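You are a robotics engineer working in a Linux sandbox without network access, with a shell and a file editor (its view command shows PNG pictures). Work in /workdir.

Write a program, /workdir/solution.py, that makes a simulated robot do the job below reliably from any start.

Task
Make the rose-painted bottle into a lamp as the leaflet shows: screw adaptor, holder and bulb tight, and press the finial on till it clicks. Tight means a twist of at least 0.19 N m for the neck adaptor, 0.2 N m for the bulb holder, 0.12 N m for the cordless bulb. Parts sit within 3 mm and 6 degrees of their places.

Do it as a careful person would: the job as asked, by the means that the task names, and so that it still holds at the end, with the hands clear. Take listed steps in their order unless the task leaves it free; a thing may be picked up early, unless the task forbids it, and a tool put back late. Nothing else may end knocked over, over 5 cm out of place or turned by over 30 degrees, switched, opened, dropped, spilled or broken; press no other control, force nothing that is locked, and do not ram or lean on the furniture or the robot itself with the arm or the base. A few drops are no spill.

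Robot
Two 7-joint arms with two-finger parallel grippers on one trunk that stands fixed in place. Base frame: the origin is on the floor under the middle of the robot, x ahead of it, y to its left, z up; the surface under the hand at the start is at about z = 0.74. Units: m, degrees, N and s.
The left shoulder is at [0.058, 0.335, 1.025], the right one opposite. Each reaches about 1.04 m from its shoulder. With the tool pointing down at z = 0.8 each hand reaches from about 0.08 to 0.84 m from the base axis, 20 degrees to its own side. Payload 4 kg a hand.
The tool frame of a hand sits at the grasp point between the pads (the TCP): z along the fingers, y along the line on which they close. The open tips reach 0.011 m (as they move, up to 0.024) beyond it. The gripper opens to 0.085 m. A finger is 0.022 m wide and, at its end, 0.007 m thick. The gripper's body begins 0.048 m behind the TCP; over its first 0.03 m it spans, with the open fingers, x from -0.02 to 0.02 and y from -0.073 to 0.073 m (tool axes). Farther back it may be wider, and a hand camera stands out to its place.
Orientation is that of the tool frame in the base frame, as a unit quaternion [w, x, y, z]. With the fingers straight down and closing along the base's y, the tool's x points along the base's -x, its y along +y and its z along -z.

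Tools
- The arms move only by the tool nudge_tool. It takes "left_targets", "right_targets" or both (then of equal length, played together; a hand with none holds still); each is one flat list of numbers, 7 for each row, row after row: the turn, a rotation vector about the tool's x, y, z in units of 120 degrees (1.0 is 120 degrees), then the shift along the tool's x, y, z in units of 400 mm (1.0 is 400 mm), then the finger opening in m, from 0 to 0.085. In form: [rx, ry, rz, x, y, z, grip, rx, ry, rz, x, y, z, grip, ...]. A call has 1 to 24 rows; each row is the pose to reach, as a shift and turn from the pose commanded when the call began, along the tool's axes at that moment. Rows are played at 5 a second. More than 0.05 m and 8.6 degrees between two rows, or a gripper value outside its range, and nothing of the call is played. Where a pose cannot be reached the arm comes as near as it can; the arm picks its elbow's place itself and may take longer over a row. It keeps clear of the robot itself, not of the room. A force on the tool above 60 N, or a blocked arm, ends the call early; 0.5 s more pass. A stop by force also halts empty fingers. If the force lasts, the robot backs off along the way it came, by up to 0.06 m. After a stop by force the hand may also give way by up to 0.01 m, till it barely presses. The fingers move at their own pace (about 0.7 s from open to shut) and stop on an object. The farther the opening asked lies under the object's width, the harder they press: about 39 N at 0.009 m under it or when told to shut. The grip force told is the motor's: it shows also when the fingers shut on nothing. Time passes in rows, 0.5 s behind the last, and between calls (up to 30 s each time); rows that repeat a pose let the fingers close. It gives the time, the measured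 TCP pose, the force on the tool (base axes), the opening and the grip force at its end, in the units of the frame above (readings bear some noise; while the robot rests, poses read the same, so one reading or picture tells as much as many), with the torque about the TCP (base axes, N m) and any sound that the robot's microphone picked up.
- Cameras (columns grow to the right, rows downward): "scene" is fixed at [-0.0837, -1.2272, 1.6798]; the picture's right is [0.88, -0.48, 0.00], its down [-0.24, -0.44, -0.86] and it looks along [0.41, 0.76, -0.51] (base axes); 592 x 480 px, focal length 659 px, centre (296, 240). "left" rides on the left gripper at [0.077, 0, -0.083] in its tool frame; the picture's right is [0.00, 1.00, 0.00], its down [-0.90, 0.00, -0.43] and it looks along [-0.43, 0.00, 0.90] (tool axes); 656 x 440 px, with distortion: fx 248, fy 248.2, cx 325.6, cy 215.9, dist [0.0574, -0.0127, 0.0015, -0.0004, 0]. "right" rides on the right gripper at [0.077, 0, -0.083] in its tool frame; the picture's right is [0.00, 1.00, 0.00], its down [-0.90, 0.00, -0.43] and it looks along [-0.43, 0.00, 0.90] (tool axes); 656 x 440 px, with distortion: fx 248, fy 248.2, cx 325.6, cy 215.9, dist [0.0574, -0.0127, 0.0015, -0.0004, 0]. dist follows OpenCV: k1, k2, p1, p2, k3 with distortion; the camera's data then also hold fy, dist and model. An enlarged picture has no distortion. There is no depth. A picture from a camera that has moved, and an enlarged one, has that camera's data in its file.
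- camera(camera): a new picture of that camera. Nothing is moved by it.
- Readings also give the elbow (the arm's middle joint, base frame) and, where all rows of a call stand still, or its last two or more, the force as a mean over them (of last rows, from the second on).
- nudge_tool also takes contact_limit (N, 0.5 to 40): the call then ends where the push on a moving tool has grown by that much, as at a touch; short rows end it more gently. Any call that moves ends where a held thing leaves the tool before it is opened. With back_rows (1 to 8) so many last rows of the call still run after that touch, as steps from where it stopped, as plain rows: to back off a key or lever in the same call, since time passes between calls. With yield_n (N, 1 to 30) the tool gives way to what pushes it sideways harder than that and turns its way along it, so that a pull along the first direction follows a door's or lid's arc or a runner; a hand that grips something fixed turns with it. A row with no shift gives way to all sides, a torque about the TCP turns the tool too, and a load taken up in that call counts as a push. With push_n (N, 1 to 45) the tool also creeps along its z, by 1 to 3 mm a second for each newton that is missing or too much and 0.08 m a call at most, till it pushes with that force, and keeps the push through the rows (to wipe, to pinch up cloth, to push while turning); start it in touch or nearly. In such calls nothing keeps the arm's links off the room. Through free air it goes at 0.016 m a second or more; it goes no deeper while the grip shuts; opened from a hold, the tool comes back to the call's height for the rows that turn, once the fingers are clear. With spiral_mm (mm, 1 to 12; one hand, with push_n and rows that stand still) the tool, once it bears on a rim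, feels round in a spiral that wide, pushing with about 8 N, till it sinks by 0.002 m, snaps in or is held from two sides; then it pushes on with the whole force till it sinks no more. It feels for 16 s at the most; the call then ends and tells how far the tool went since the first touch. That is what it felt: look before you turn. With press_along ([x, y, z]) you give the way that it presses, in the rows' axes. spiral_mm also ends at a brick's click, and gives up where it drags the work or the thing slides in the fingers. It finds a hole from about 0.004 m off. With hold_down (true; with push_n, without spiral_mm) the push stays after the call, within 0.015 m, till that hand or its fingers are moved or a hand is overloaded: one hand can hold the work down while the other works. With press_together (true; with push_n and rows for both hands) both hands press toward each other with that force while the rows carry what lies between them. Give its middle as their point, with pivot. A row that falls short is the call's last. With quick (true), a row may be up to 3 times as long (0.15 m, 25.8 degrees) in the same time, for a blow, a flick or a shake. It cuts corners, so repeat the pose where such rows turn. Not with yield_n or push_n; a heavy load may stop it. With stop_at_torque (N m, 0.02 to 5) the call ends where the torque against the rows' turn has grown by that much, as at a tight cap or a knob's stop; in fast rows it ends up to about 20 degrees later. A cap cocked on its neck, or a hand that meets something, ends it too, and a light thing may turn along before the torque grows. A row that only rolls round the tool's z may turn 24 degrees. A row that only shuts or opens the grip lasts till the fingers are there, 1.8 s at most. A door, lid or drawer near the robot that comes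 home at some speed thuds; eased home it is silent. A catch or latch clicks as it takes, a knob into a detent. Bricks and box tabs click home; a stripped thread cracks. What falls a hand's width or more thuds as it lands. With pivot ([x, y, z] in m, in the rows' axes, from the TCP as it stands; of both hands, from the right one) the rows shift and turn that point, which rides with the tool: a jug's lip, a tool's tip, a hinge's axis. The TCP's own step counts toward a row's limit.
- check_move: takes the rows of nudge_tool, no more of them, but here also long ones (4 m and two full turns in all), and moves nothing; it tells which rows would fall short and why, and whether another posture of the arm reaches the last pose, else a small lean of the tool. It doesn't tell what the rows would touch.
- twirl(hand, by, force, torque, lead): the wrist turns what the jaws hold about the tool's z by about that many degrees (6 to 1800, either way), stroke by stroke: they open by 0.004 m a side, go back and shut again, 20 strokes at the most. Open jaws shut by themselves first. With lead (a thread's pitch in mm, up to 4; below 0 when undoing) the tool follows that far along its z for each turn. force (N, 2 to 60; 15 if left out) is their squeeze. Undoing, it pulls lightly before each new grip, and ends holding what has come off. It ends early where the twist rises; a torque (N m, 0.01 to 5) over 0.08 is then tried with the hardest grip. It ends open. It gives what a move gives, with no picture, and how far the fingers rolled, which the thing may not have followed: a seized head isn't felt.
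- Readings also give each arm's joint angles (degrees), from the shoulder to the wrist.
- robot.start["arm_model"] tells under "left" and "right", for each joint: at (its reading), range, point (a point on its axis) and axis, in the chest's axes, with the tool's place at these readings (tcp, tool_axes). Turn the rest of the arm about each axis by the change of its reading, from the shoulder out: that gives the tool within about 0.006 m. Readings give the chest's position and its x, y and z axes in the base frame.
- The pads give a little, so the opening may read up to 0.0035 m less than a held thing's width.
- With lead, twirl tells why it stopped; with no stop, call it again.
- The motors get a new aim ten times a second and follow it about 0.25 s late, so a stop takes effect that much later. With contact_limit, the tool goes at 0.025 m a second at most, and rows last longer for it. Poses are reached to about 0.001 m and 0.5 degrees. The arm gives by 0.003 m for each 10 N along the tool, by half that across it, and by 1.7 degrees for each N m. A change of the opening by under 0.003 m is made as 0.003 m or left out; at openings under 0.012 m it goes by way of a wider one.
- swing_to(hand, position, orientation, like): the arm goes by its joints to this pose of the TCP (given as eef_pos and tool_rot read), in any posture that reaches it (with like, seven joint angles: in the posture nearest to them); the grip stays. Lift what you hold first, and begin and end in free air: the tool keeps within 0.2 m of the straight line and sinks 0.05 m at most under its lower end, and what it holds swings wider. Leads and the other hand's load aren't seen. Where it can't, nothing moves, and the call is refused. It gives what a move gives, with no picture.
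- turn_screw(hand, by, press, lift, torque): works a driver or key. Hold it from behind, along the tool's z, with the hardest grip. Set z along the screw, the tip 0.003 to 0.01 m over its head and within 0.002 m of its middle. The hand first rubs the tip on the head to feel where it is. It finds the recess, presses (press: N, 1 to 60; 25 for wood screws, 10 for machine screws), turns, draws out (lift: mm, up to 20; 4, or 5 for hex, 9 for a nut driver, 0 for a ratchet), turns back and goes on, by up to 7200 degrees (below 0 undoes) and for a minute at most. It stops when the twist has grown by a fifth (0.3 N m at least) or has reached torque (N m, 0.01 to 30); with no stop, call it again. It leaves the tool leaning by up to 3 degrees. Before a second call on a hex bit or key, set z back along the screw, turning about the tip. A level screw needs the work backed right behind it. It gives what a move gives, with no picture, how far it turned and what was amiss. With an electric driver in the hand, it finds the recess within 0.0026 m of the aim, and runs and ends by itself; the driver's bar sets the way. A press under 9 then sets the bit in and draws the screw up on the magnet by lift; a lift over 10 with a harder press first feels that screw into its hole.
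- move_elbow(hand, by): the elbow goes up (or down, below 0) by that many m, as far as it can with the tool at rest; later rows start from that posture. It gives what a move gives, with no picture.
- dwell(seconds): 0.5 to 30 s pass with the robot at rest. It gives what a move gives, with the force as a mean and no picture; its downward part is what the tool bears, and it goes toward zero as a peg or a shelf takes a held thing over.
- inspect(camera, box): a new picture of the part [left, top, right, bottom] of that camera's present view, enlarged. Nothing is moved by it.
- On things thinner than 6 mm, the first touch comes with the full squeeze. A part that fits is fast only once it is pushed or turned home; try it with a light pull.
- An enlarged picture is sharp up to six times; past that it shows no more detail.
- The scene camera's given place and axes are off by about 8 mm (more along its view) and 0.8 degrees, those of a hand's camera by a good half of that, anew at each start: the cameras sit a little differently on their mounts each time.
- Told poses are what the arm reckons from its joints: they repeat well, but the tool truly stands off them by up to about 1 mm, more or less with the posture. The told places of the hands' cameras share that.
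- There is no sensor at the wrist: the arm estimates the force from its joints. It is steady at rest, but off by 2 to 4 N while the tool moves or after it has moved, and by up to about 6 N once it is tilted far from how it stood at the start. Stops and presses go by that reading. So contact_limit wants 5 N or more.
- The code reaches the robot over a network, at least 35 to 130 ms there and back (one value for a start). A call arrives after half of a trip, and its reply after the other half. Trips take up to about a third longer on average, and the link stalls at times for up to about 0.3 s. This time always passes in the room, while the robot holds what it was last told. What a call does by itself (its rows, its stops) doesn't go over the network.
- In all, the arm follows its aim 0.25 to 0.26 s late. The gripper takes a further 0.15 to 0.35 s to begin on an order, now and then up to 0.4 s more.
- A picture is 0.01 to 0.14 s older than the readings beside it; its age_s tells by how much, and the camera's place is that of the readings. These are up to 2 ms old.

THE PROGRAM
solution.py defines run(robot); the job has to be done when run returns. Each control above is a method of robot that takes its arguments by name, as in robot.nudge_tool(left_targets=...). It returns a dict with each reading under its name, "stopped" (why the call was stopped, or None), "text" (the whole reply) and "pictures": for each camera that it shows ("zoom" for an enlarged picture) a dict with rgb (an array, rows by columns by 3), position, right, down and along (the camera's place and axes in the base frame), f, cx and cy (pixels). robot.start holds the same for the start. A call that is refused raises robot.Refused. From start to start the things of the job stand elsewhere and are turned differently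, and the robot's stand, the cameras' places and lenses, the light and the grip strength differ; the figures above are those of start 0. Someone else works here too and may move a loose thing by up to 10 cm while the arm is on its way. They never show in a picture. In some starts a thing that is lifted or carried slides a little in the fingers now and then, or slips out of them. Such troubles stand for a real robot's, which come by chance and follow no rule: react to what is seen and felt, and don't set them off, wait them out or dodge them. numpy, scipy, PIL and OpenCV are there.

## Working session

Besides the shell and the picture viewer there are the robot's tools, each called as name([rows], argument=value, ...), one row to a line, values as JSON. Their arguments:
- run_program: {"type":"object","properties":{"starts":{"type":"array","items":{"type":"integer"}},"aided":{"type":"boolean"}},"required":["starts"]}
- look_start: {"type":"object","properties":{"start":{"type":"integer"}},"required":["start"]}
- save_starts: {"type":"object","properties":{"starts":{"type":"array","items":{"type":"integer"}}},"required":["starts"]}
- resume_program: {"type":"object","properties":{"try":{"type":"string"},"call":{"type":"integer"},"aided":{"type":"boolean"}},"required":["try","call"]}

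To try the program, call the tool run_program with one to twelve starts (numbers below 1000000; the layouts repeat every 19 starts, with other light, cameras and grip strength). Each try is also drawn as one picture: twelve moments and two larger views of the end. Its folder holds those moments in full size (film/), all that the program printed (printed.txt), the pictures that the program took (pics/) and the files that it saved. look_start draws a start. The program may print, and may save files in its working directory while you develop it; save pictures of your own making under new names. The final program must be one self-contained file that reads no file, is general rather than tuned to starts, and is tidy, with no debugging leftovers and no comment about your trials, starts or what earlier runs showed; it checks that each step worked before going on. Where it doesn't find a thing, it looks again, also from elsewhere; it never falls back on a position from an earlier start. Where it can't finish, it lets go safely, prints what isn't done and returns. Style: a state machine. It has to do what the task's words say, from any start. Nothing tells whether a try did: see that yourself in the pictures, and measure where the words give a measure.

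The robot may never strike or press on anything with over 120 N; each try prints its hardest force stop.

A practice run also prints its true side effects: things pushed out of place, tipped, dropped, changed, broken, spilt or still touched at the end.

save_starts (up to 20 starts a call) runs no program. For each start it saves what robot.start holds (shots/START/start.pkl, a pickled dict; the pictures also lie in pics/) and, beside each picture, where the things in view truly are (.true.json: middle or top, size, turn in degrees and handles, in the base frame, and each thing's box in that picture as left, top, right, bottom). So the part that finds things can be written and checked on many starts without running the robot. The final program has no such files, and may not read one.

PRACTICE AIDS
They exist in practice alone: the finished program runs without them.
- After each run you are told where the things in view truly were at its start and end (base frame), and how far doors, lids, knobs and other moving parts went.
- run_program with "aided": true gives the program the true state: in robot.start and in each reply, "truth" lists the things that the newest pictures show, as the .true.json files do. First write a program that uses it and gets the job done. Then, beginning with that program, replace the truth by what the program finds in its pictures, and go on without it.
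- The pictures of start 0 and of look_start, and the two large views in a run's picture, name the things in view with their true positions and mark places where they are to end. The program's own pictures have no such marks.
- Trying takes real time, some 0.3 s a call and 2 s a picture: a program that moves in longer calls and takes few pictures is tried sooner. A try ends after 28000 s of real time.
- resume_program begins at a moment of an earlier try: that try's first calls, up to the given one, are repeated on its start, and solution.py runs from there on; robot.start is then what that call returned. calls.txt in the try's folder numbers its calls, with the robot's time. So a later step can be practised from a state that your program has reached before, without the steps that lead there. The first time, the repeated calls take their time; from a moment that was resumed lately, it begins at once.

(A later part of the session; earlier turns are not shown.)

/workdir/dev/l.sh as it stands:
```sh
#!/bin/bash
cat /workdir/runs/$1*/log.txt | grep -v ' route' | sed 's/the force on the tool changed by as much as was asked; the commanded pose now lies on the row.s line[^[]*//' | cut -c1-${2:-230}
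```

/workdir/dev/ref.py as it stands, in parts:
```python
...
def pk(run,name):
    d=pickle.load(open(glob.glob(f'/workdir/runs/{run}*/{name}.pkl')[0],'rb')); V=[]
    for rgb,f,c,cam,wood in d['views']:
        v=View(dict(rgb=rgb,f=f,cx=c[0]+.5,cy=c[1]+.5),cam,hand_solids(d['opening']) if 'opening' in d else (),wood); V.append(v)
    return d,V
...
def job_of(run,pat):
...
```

```bash
cd /workdir
ls view pics | head -40; ls runs/005_start0/pics | head -8; ls runs/00[1-4]*/pics | head -60
```

```text
pics:

view:
a.png
b.png
leaf.png
scenes0.png
scenes12.png
scenes6.png
000_left.json
000_left.png
000_right.json
000_right.png
000_scene.json
000_scene.png
003_zoom.json
003_zoom.png
runs/002_start0/pics:
000_left.json
000_left.png
000_right.json
000_right.png
000_scene.json
000_scene.png
001_zoom.json
001_zoom.png
002_zoom.json
002_zoom.png
003_zoom.json
003_zoom.png
004_zoom.json
004_zoom.png
005_zoom.json
005_zoom.png
006_zoom.json
006_zoom.png
007_zoom.json
007_zoom.png
008_zoom.json
008_zoom.png
009_zoom.json
009_zoom.png

runs/003_start0/pics:
000_left.json
000_left.png
000_right.json
000_right.png
000_scene.json
000_scene.png
002_right.json
002_right.png
005_right.json
005_right.png
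006_zoom.json
006_zoom.png
007_zoom.json
007_zoom.png
008_zoom.json
008_zoom.png
009_zoom.json
009_zoom.png
010_zoom.json
010_zoom.png

runs/004_start0/pics:
000_left.json
000_left.png
000_right.json
000_right.png
000_scene.json
000_scene.png
002_right.json
002_right.png
003_zoom.json
003_zoom.png
004_zoom.json
```

```bash
cd /workdir; ls; ls src dev runs; wc -l src/*.py dev/*.py
```

```text
dev
pics
runs
shots
solution.py
src
start0
view
dev:
ba.pkl
ba_all.py
ba_off.py
base.py
build.py
c1.py
c2.py
col.py
e1.py
e2.py
e3.py
exp.py
f1.py
f2.py
g1.py
h2.py
k1.py
kin.py
l.sh
m1.py
m2.py
m3.py
m4.py
m5.py
m6.py
mh.py
mont.py
mounts.pkl
off.py
p1.py
p2.py
p3.py
p4.py
p5.py
plan1.py
prof.py
r1.py
r2.py
r3.py
r4.py
r5.py
ref.py
t1.py
t2.py
t3.py
v.py
x.sh
z_dev.py

runs:
002_start0
003_start0
004_start0
005_start0
006_start0
007_start9
008_start0
008_start1
008_start2
008_start3
008_start4
008_start5
009_start10
009_start11
009_start12
009_start13
009_start14
009_start15
009_start16
009_start17
009_start6
009_start7
009_start8
009_start9
010_start18
011_start0
012_start0
013_start0
014_start0
015_start0
016_start0
017_start0
018_start0
019_start0
020_start0
021_start0
022_start0
023_start0
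024_start0
025_start0
026_start0
027_start0
028_start0
029_start0

src:
a_math.py
b_solids.py
c_parts.py
d_vision.py
e_find.py
f_chain.py
g_world.py
h_arm.py
i_plan.py
j_job.py
   132 src/a_math.py
   161 src/b_solids.py
   104 src/c_parts.py
   193 src/d_vision.py
   159 src/e_find.py
    70 src/f_chain.py
    63 src/g_world.py
   249 src/h_arm.py
   136 src/i_plan.py
   312 src/j_job.py
    33 dev/ba_all.py
    36 dev/ba_off.py
    46 dev/base.py
    14 dev/build.py
    38 dev/c1.py
    60 dev/c2.py
    34 dev/col.py
    22 dev/e1.py
    30 dev/e2.py
    20 dev/e3.py
    10 dev/exp.py
     6 dev/f1.py
    21 dev/f2.py
     9 dev/g1.py
    24 dev/h2.py
     8 dev/k1.py
    89 dev/kin.py
    36 dev/m1.py
    25 dev/m2.py
    18 dev/m3.py
    16 dev/m4.py
    15 dev/m5.py
    19 dev/m6.py
    35 dev/mh.py
    10 dev/mont.py
    57 dev/off.py
    14 dev/p1.py
    12 dev/p2.py
    17 dev/p3.py
    20 dev/p4.py
    10 dev/p5.py
    22 dev/plan1.py
    51 dev/prof.py
    11 dev/r1.py
     8 dev/r2.py
     6 dev/r3.py
     9 dev/r4.py
     7 dev/r5.py
    22 dev/ref.py
     8 dev/t1.py
     6 dev/t2.py
     9 dev/t3.py
    11 dev/v.py
   114 dev/z_dev.py
  2667 total
```

```bash
cd /workdir; cat src/a_math.py src/b_solids.py src/c_parts.py
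```

```text
"""Builds the bottle lamp of the leaflet with two arms.

A state machine runs the leaflet's steps in order. Every part is found by fitting its model to the
edges in pictures from the hand cameras; every step is checked, and done again where it failed.
Poses are 4 x 4 matrices in the base frame; lengths are in metres, outlines of parts in millimetres.
"""
import collections
import functools
import itertools

import cv2
import numpy as np
from scipy import ndimage
from scipy.sparse.csgraph import dijkstra
from scipy.spatial.distance import cdist
from scipy.spatial.transform import Rotation

MM = 0.001
X, Y, UP = np.eye(3)
DOWN = np.diag([-1.0, 1.0, -1.0])


# ---------------------------------------------------------------- geometry

def norm(v):
    return np.linalg.norm(v, axis=-1)


def unit(v):
    v = np.asarray(v, float)
    return v / np.maximum(norm(v), 1e-12)[..., None]


def rot(axis, degrees):
    return Rotation.from_rotvec(np.radians(degrees) * unit(axis)).as_matrix()


def rotvec(R):
    return Rotation.from_matrix(R).as_rotvec(degrees=True)


def turns(k, a):
    """Rotations about coordinate axis k by the angles a (radians, any shape)."""
    i, j = (k + 1) % 3, (k + 2) % 3
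    R = np.zeros(np.shape(a) + (3, 3))
    R[..., k, k] = 1
    R[..., i, i] = R[..., j, j] = np.cos(a)
    R[..., j, i] = np.sin(a)
    R[..., i, j] = -np.sin(a)
    return R


def angle(a, b):
    return np.degrees(np.arccos(np.clip((unit(a) * unit(b)).sum(-1), -1, 1)))


def align(a, b):
    """The shortest rotation that takes direction a to direction b."""
    axis = np.cross(a, b)
    return rot(axis if norm(axis) > 1e-9 else np.cross(a, [0.6, 0.8, 0.01]), angle(a, b))


def heading(degrees):
    return np.array([np.cos(np.radians(degrees)), np.sin(np.radians(degrees)), 0.0])


def bearing(v):
    return np.degrees(np.arctan2(v[1], v[0]))


def flat(v):
    return np.asarray(v) * [1.0, 1.0, 0.0]


def pose(p=(0, 0, 0), R=np.eye(3)):
    T = np.eye(4)
    T[:3, :3], T[:3, 3] = R, p
    return T


def inv(T):
    return pose(-T[:3, :3].T @ T[:3, 3], T[:3, :3].T)


def apply(T, points):
    """Points moved by a pose, or by each pose of a stack."""
    origin = T[:3, 3] if T.ndim == 2 else T[..., None, :3, 3]
    return np.asarray(points) @ np.swapaxes(T[..., :3, :3], -1, -2) + origin


def shifted(T, by):
    """Poses after a shift in the base frame; stacks of either broadcast."""
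    T = T + np.zeros(np.shape(by)[:-1] + (1, 1))
    T[..., :3, 3] += by
    return T


def turned(T, R, about):
    """Pose T after the rotation R about a point."""
    return pose(about + R @ (T[:3, 3] - about), R @ T[:3, :3])


def along(z):
    return pose((0, 0, z))


def levelled(T):
    """Pose T, spun about its own z till its y is level."""
    y = np.cross(UP, T[:3, 2])
    return T if norm(y) < 0.02 else pose(T[:3, 3], np.c_[np.cross(unit(y), T[:3, 2]), unit(y), T[:3, 2]])


def between(A, B, share):
    w = rotvec(A[:3, :3].T @ B[:3, :3])
    return pose(A[:3, 3] + share * (B[:3, 3] - A[:3, 3]), A[:3, :3] @ rot(w, share * norm(w)))


def ramp(value, low, high):
    return np.clip((value - low) / (high - low), 0, 1)


def grid(reach, step):
    """Shifts (n, 3) within the reach along each axis, a step apart."""
    axes = [np.arange(-np.floor(r / s), np.floor(r / s) + 1) * s for r, s in zip(np.broadcast_to(reach, 3), np.broadcast_to(step, 3))]
    return np.stack(np.meshgrid(*axes), -1).reshape(-1, 3)


def apart(A, B):
    """Distance (m) and angle (degrees) between two poses."""
    return norm(A[:3, 3] - B[:3, 3]), norm(rotvec(A[:3, :3].T @ B[:3, :3]))


# ---------------------------------------------------------------- solids

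class Box:
    """A box between two corners (mm)."""

    def __init__(self, low, high):
        self.low, self.high = np.minimum(low, high) * MM, np.maximum(low, high) * MM

    def distance(self, points):
        d = np.maximum(self.low - points, points - self.high)
        return norm(np.maximum(d, 0)) + np.minimum(d.max(-1), 0)

    def skin(self):
        """Points on the surface."""
        return np.array(list(itertools.product(*(np.linspace(a, b, 2 + int((b - a) / 0.016)) for a, b in zip(self.low, self.high)))))

    def crossing(self, points, eye, inset):
        """From where to where, as shares of the way to the eye, each sight line runs through the bounds."""
        step = eye - points
        step = np.where(np.abs(step) < 1e-9, 1e-9, step)
        a, b = (self.low + inset - points) / step, (self.high - inset - points) / step
        return np.maximum(np.minimum(a, b).max(-1), 0), np.minimum(np.maximum(a, b).min(-1), 1)

    def hides(self, points, eye):
        first, last = self.crossing(points, eye, 0.1 * MM)
        return last > first

    def edges(self, eye):
        """The edges seen from the eye: both ends, the outward direction, and whether they bound the outline."""
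        ends, found = (self.low, self.high), []
        for k, si, sj in itertools.product(range(3), (0, 1), (0, 1)):
            i, j = (k + 1) % 3, (k + 2) % 3
            a, out = self.low.copy(), np.zeros(3)
            a[i], a[j], out[i], out[j] = ends[si][i], ends[sj][j], 2 * si - 1, 2 * sj - 1
            b = a.copy()
            b[k] = self.high[k]
            front = out * (eye - a) > 0
            if front.any():
                found.append((a, b, out, front.sum() == 1))
        return [np.array(column) for column in zip(*found)]


class Lathe(Box):
    """A round (or with four sides, square) solid about z, from a closed outline of radius and height (mm)
    that runs outward at the bottom and inward at the top."""
    CELL, PAD = 0.25, 8.0

    def __init__(self, outline, sides=40):
        outline = np.array(outline, float)
        self.square = sides == 4
        reach, bottom, top = outline[:, 0].max(), outline[:, 1].min(), outline[:, 1].max()
        super().__init__((-reach, -reach, bottom), (reach, reach, top))
        self.floor = bottom - self.PAD
        cells = (outline - (0, self.floor)) / self.CELL
        cells[outline[:, 0] == 0, 0] = -4
        inside = np.zeros((int((top - self.floor + self.PAD) / self.CELL), int((reach + self.PAD) / self.CELL)), np.uint8)
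        cv2.fillPoly(inside, [np.round(cells * 16).astype(np.int32)], 1, shift=4)
        outer, inner = (cv2.distanceTransform(m, cv2.DIST_L2, 5) for m in (1 - inside, inside))
        self.field = (outer - np.maximum(inner - 1, 0)) * self.CELL * MM

        step = unit(np.roll(outline, -1, 0) - outline)
        a = (np.arange(sides) + 0.5) * 2 * np.pi / sides
        r = outline[:, :1] * MM * (np.sqrt(2) if self.square else 1.0)
        self.corners = np.stack(np.broadcast_arrays(r * np.cos(a), r * np.sin(a), outline[:, 1:] * MM), -1)
        a = a + np.pi / sides
        self.normals = np.stack(np.broadcast_arrays(step[:, 1:] * np.cos(a), step[:, 1:] * np.sin(a), -step[:, :1]), -1)
        self.sharp = (angle(step, np.roll(step, 1, 0)) > 48)[:, None], (step[:, 1:] != 0) & self.square
        self.real = (outline[:, :1] > 0), (outline[:, :1] + np.roll(outline[:, :1], -1, 0) > 0)

    def distance(self, points):
        r = np.abs(points[..., :2]).max(-1) if self.square else np.hypot(points[..., 0], points[..., 1])
        u, v = r / MM / self.CELL, (points[..., 2] / MM - self.floor) / self.CELL
        i, j = np.clip(v, 0, self.field.shape[0] - 1), np.minimum(u, self.field.shape[1] - 1)
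        near = self.field[(i + 0.5).astype(int), (j + 0.5).astype(int)]
        beyond = np.hypot(v - i, u - j) * self.CELL * MM
        return np.where(beyond > 0, np.maximum(near + 0.7 * beyond, super().distance(points)), near)

    def skin(self):
        rings = self.corners[:, ::self.corners.shape[1] // (4 if self.square else 10)]
        if self.square:
            rings = np.concatenate([rings + share * (np.roll(rings, 1, 1) - rings) for share in (0, 0.25, 0.5, 0.75)], 1)
        steps = [np.linspace(a, b, 1 + int(norm(b - a).max() / 0.012), endpoint=False) for a, b in zip(rings, np.roll(rings, -1, 0))]
        return np.unique(np.concatenate(steps).reshape(-1, 3).round(5), axis=0)

    def hides(self, points, eye):
        first, last = self.crossing(points, eye, 0.0)
        hidden = last > first
        share = first[hidden, None] + (last - first)[hidden, None] * np.linspace(0.02, 1, 32) ** 1.5
        start = points[hidden, None]
        hidden[hidden] = self.distance(start + share[..., None] * (eye - start)).min(-1, initial=1) < -0.3 * MM
        return hidden

    def edges(self, eye):
        front = ((eye - self.corners) * self.normals).sum(-1) > 0
        found = []
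        for axis, sharp in enumerate(self.sharp):
            other = np.roll(front, 1, axis)
            keep = ((front != other) | (sharp & front)) & self.real[axis]
            found.append((self.corners[keep], np.roll(self.corners, -1, 1 - axis)[keep],
                          (self.normals + np.roll(self.normals, 1, axis))[keep], (front != other)[keep]))
        return [np.concatenate(column) for column in zip(*found)]


class Balls:
    """A solid made of balls (x, y, z, radius), for clearance only."""

    def __init__(self, balls):
        self.centres, self.radii = balls[:, :3], balls[:, 3]
        self.low, self.high = (self.centres - self.radii[:, None]).min(0), (self.centres + self.radii[:, None]).max(0)

    def distance(self, points):
        return (cdist(points, self.centres) - self.radii).min(-1)


class Wire:
    """Straight edges (pairs of ends, mm) that are always in view and hide nothing."""

    def __init__(self, segments):
        self.ends = np.array(segments, float) * MM
        self.low, self.high = np.ones(3), -np.ones(3)

    def hides(self, points, eye):
        return np.zeros(len(points), bool)

    def edges(self, eye):
        a, b = self.ends[:, 0], self.ends[:, 1]
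        return a, b, np.cross(b - a, eye - a), np.ones(len(a), bool)


def placed(solids, T):
    """A list of solids as (solid, pose) pairs."""
    return [(s, T) for s in solids]


def moved(body, T):
    return [(s, T @ S) for s, S in body]


def hidden(body, points, eye):
    """Which points the (solid, pose) pairs hide from the eye."""
    out = np.zeros(len(points), bool)
    for solid, T in body:
        back = inv(T)
        out |= solid.hides(apply(back, points), apply(back, eye))
    return out


def clearance(body, points, far=0.1):
    """Distance of points (..., 3) from the nearest of the (solid, pose) pairs, or far if that is less."""
    shape, points = points.shape[:-1], points.reshape(-1, 3)
    out, low, high = np.full(len(points), far), points.min(0, initial=9), points.max(0, initial=-9)
    for solid, T in body:
        middle = apply(T, (solid.low + solid.high) / 2)
        if norm(middle - middle.clip(low, high)) < norm(solid.high - solid.low) / 2 + far:
            local = apply(inv(T), points)
            near = ((local > solid.low - far) & (local < solid.high + far)).all(-1)
            if near.any():
                out[near] = np.minimum(out[near], solid.distance(local[near]))
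    return out.reshape(shape)
# ---------------------------------------------------------------- the kit and the hand

def circle(radius, z):
    points = [radius * heading(a) + z * UP for a in range(0, 361, 15)]
    return Wire(list(zip(points, points[1:])))


class Kind:
    """A kind of part: its solids (z is up in the lamp, 0 its underside), colour and symmetry."""

    def __init__(self, name, colour, solids, sides=0):
        self.name, self.colour, self.sides = name, colour, sides
        self.body = placed(solids, np.eye(4))
        self.solids = [s for s in solids if isinstance(s, Box)]
        self.height = max(s.high[2] for s in self.solids)
        self.radius = max(s.high[0] for s in self.solids)
        self.middle = UP * self.height / 2
        self.skin = np.concatenate([s.skin for s in self.solids])

    def at(self, T):
        return moved(self.body, T)

    def balls(self, T):
        """Small balls (x, y, z, radius) over the surface of the part at a pose."""
        points = self.skin[np.unique((self.skin / 0.014).round(), axis=0, return_index=True)[1]]
        return np.c_[apply(T, points), np.full(len(points), 4.5 * MM)]


BEAD = [(5.5, 0), (8.5, 0), (12.3, 1.5), (14.25, 4), (14.5, 6.5), (14.25, 9), (12.3, 11.5), (8.5, 13), (5.5, 13)]
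FOOT = Kind('foot', 'stone', [Lathe([(0, 0), (55, 0), (55, 24), (51, 28), (31.7, 28), (29.7, 26), (29.7, 12), (0, 12)], 64)])
BOTTLE = Kind('bottle', 'pink', [Lathe([
    (0, 0), (26.5, 0), (29, 2.7), (29, 84), (27.7, 92), (23.9, 100), (19.2, 108), (15.4, 116), (13, 124), (13.2, 143),
    (13.7, 145), (13.7, 149), (12.7, 150), (10.4, 150), (10.4, 6), (0, 6)])])
ADAPTOR = Kind('neck adaptor', 'brass', [Lathe([
    (0, 14), (14.2, 14), (14.2, 0.7), (14.9, 0), (17.5, 0), (17.5, 16.3), (16.6, 17.2), (4.9, 17.2), (4.9, 78.2), (4, 80), (0, 80)])])
DISH = Kind('dish', 'brass', [Lathe([(5.5, 0), (9, 0), (21, 1.5), (21, 8.5), (5.5, 8.5)])])
BLACK_BEAD = Kind('black bead', 'black', [Lathe(BEAD)])
WHITE_BEAD = Kind('white bead', 'white', [Lathe(BEAD)])
BASE = Kind('shade base', 'black', [circle(5.55, 3.6), Lathe([
    (0, 0), (41, 0), (41, 17.6), (38, 17.6), (38, 3.5), (34.35, 3.5), (34.35, 16.4), (31.5, 16.4), (31.5, 3.5), (0, 3.5)], 4)], 4)
HOLDER = Kind('bulb holder', 'white', [Lathe([(0, 10), (5.2, 10), (5.2, 0), (15, 0), (15, 34), (7.5, 34), (7.5, 22), (0, 22)])])
BULB = Kind('bulb', 'white', [Lathe([
    (0, 0), (4, 0), (6.6, 2.5), (6.6, 15), (8.3, 15), (10.4, 20.5), (15.6, 28), (17.5, 35.3), (15.7, 42.5), (10.3, 48.6), (0, 50)])])
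PANEL = Kind('panel', 'pink', [Box((-32, -1.5, 0), (32, 1.5, 88))], 2)
ROOF = Kind('roof', 'black', [Lathe([(0, 0), (29, 0), (33.5, 7), (44, 7), (44, 10), (12, 19.2), (0, 19.2)], 4),
                              Lathe([(0, 19), (11, 19), (11, 33), (2.9, 33), (2.9, 40.2), (2.1, 41), (0, 41)])], 4)
FINIAL = Kind('finial', 'brass', [Lathe([
    (0, 8), (3, 8), (3, 0), (7.9, 0), (7.9, 9), (9.8, 13.2), (10, 18), (7, 23), (2.5, 24.9), (0, 25.2)])])

TABLE, BOARD_TOP = 0.740, 0.749
# The board, seen from its middle with x away from the robot: plate, panel rack, bulb stand and peg.
BOARD = [Box((-150, -357, -9), (150, 357, 0)), Box((-70, -352, 0), (70, -268, 29)),
         Box((-15, -225, 0), (15, -195, 18)), Box((-97, -208, 0), (-87, -198, 9))]
RACK = [pose((x * MM, -0.310, 0.003), rot(UP, 90)) for x in (-54, -18, 18, 54)]

MOUNT = pose((0.0768, 0, -0.0824), Rotation.from_matrix([[0, -0.903, -0.4296], [1, 0, 0], [0, -0.4296, 0.903]]).as_matrix())
WIDE = 0.085


def tip(opening):
    """How far the fingertips reach beyond the TCP."""
    return np.sqrt(0.0575 ** 2 - (0.037 - (WIDE - opening) / 2) ** 2) - 0.033


def hand_edges(opening):
    """The edges of pads and palm that the hand's own camera sees."""
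    t, h, found = tip(opening) / MM, opening / 2 / MM, []
    for side in (1, -1):
        found.append(np.array([
            [(-11, h, t - 35), (-11, h, t - 7)], [(-5, h, t), (5, h, t)], [(-10, h, t - 37.2), (9, h, t - 37.2)],
            [(10.9, h + 1.4, t - 35), (10.9, h + 1.4, t - 6)], [(10.9, h + 6.5, t - 35), (10.9, h + 6.5, t - 6)],
            [(11, h + 2, t - 37.5), (11, h + 6, t - 37.5)], [(10.3, h + 1.5, t - 2.6), (10.3, h + 6, t - 2.6)],
            [(10, 8.9, -48.4), (10, 14.3, -48.4)], [(10, 2, -50), (10, 6.9, -48.65)], [(10, 15.35, -49), (10, 15.35, -52.4)],
        ]) * (1, side, 1))
    return placed([Wire(np.concatenate(found))], np.eye(4))


def hand_solids(opening):
    """Boxes that cover the hand as its own camera sees it."""
    t, h = tip(opening) / MM, opening / 2 / MM
    fingers = [Box((-11.6, side * (h - 0.5), t - 40), (11.6, side * (h + 14.5), t + 0.6)) for side in (1, -1)]
    knuckles = [Box((-21, side * (0.72 * h + 2), -75), (21, side * 80, t - 37)) for side in (1, -1)]
    return placed(fingers + knuckles + [Box((-21, -80, -75), (21, 80, -48))], np.eye(4))


def hand_balls(opening):
    """Balls (x, y, z, radius) that fill hand and wrist; the first PAD_BALLS are the pads."""
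    t, h, balls = tip(opening) / MM, opening / 2 / MM, []
    balls += [(x, side * (h + 3.5), t - z, 3.5) for side in (1, -1) for x in (-7.5, 0, 7.5) for z in (3.5, 11, 21, 32)]
    balls += [(x, side * (h + y), t - 0.5, 0.5) for side in (1, -1) for x in (-10.5, 10.5) for y in (0.5, 6.5)]
    for side in (1, -1):
        balls += [(x, side * (h + 9), t - z, 5) for x in (-3.5, 3.5) for z in (11, 21, 31)]
        balls += [(x, side * (h + 9), t - 46, 10) for x in (-11, 11)] + [(0, side * (h + 21), t - 51, 14)]
        balls += [(x, side * (h / 2 + 12), t / 2 - 64, 13) for x in (-9, 9)]
        balls += [(0, side * (h / 2 + 38), -58, 15), (0, side * 55, -78, 18), (0, side * 8, -58, 9.6), (0, side * 22, -92, 30)]
        balls += [(52, side * 24, -155, 28)]
    balls += [(0, 0, -100, 40), (83, 0, -97, 23), (58, 0, -115, 20), (-42, 0, -92, 20), (-42, 0, -115, 20)]
    balls += [(0, 0, -z, 52) for z in (150, 195, 240, 280)]
    return np.array(balls) * MM


PAD_BALLS = 32
```

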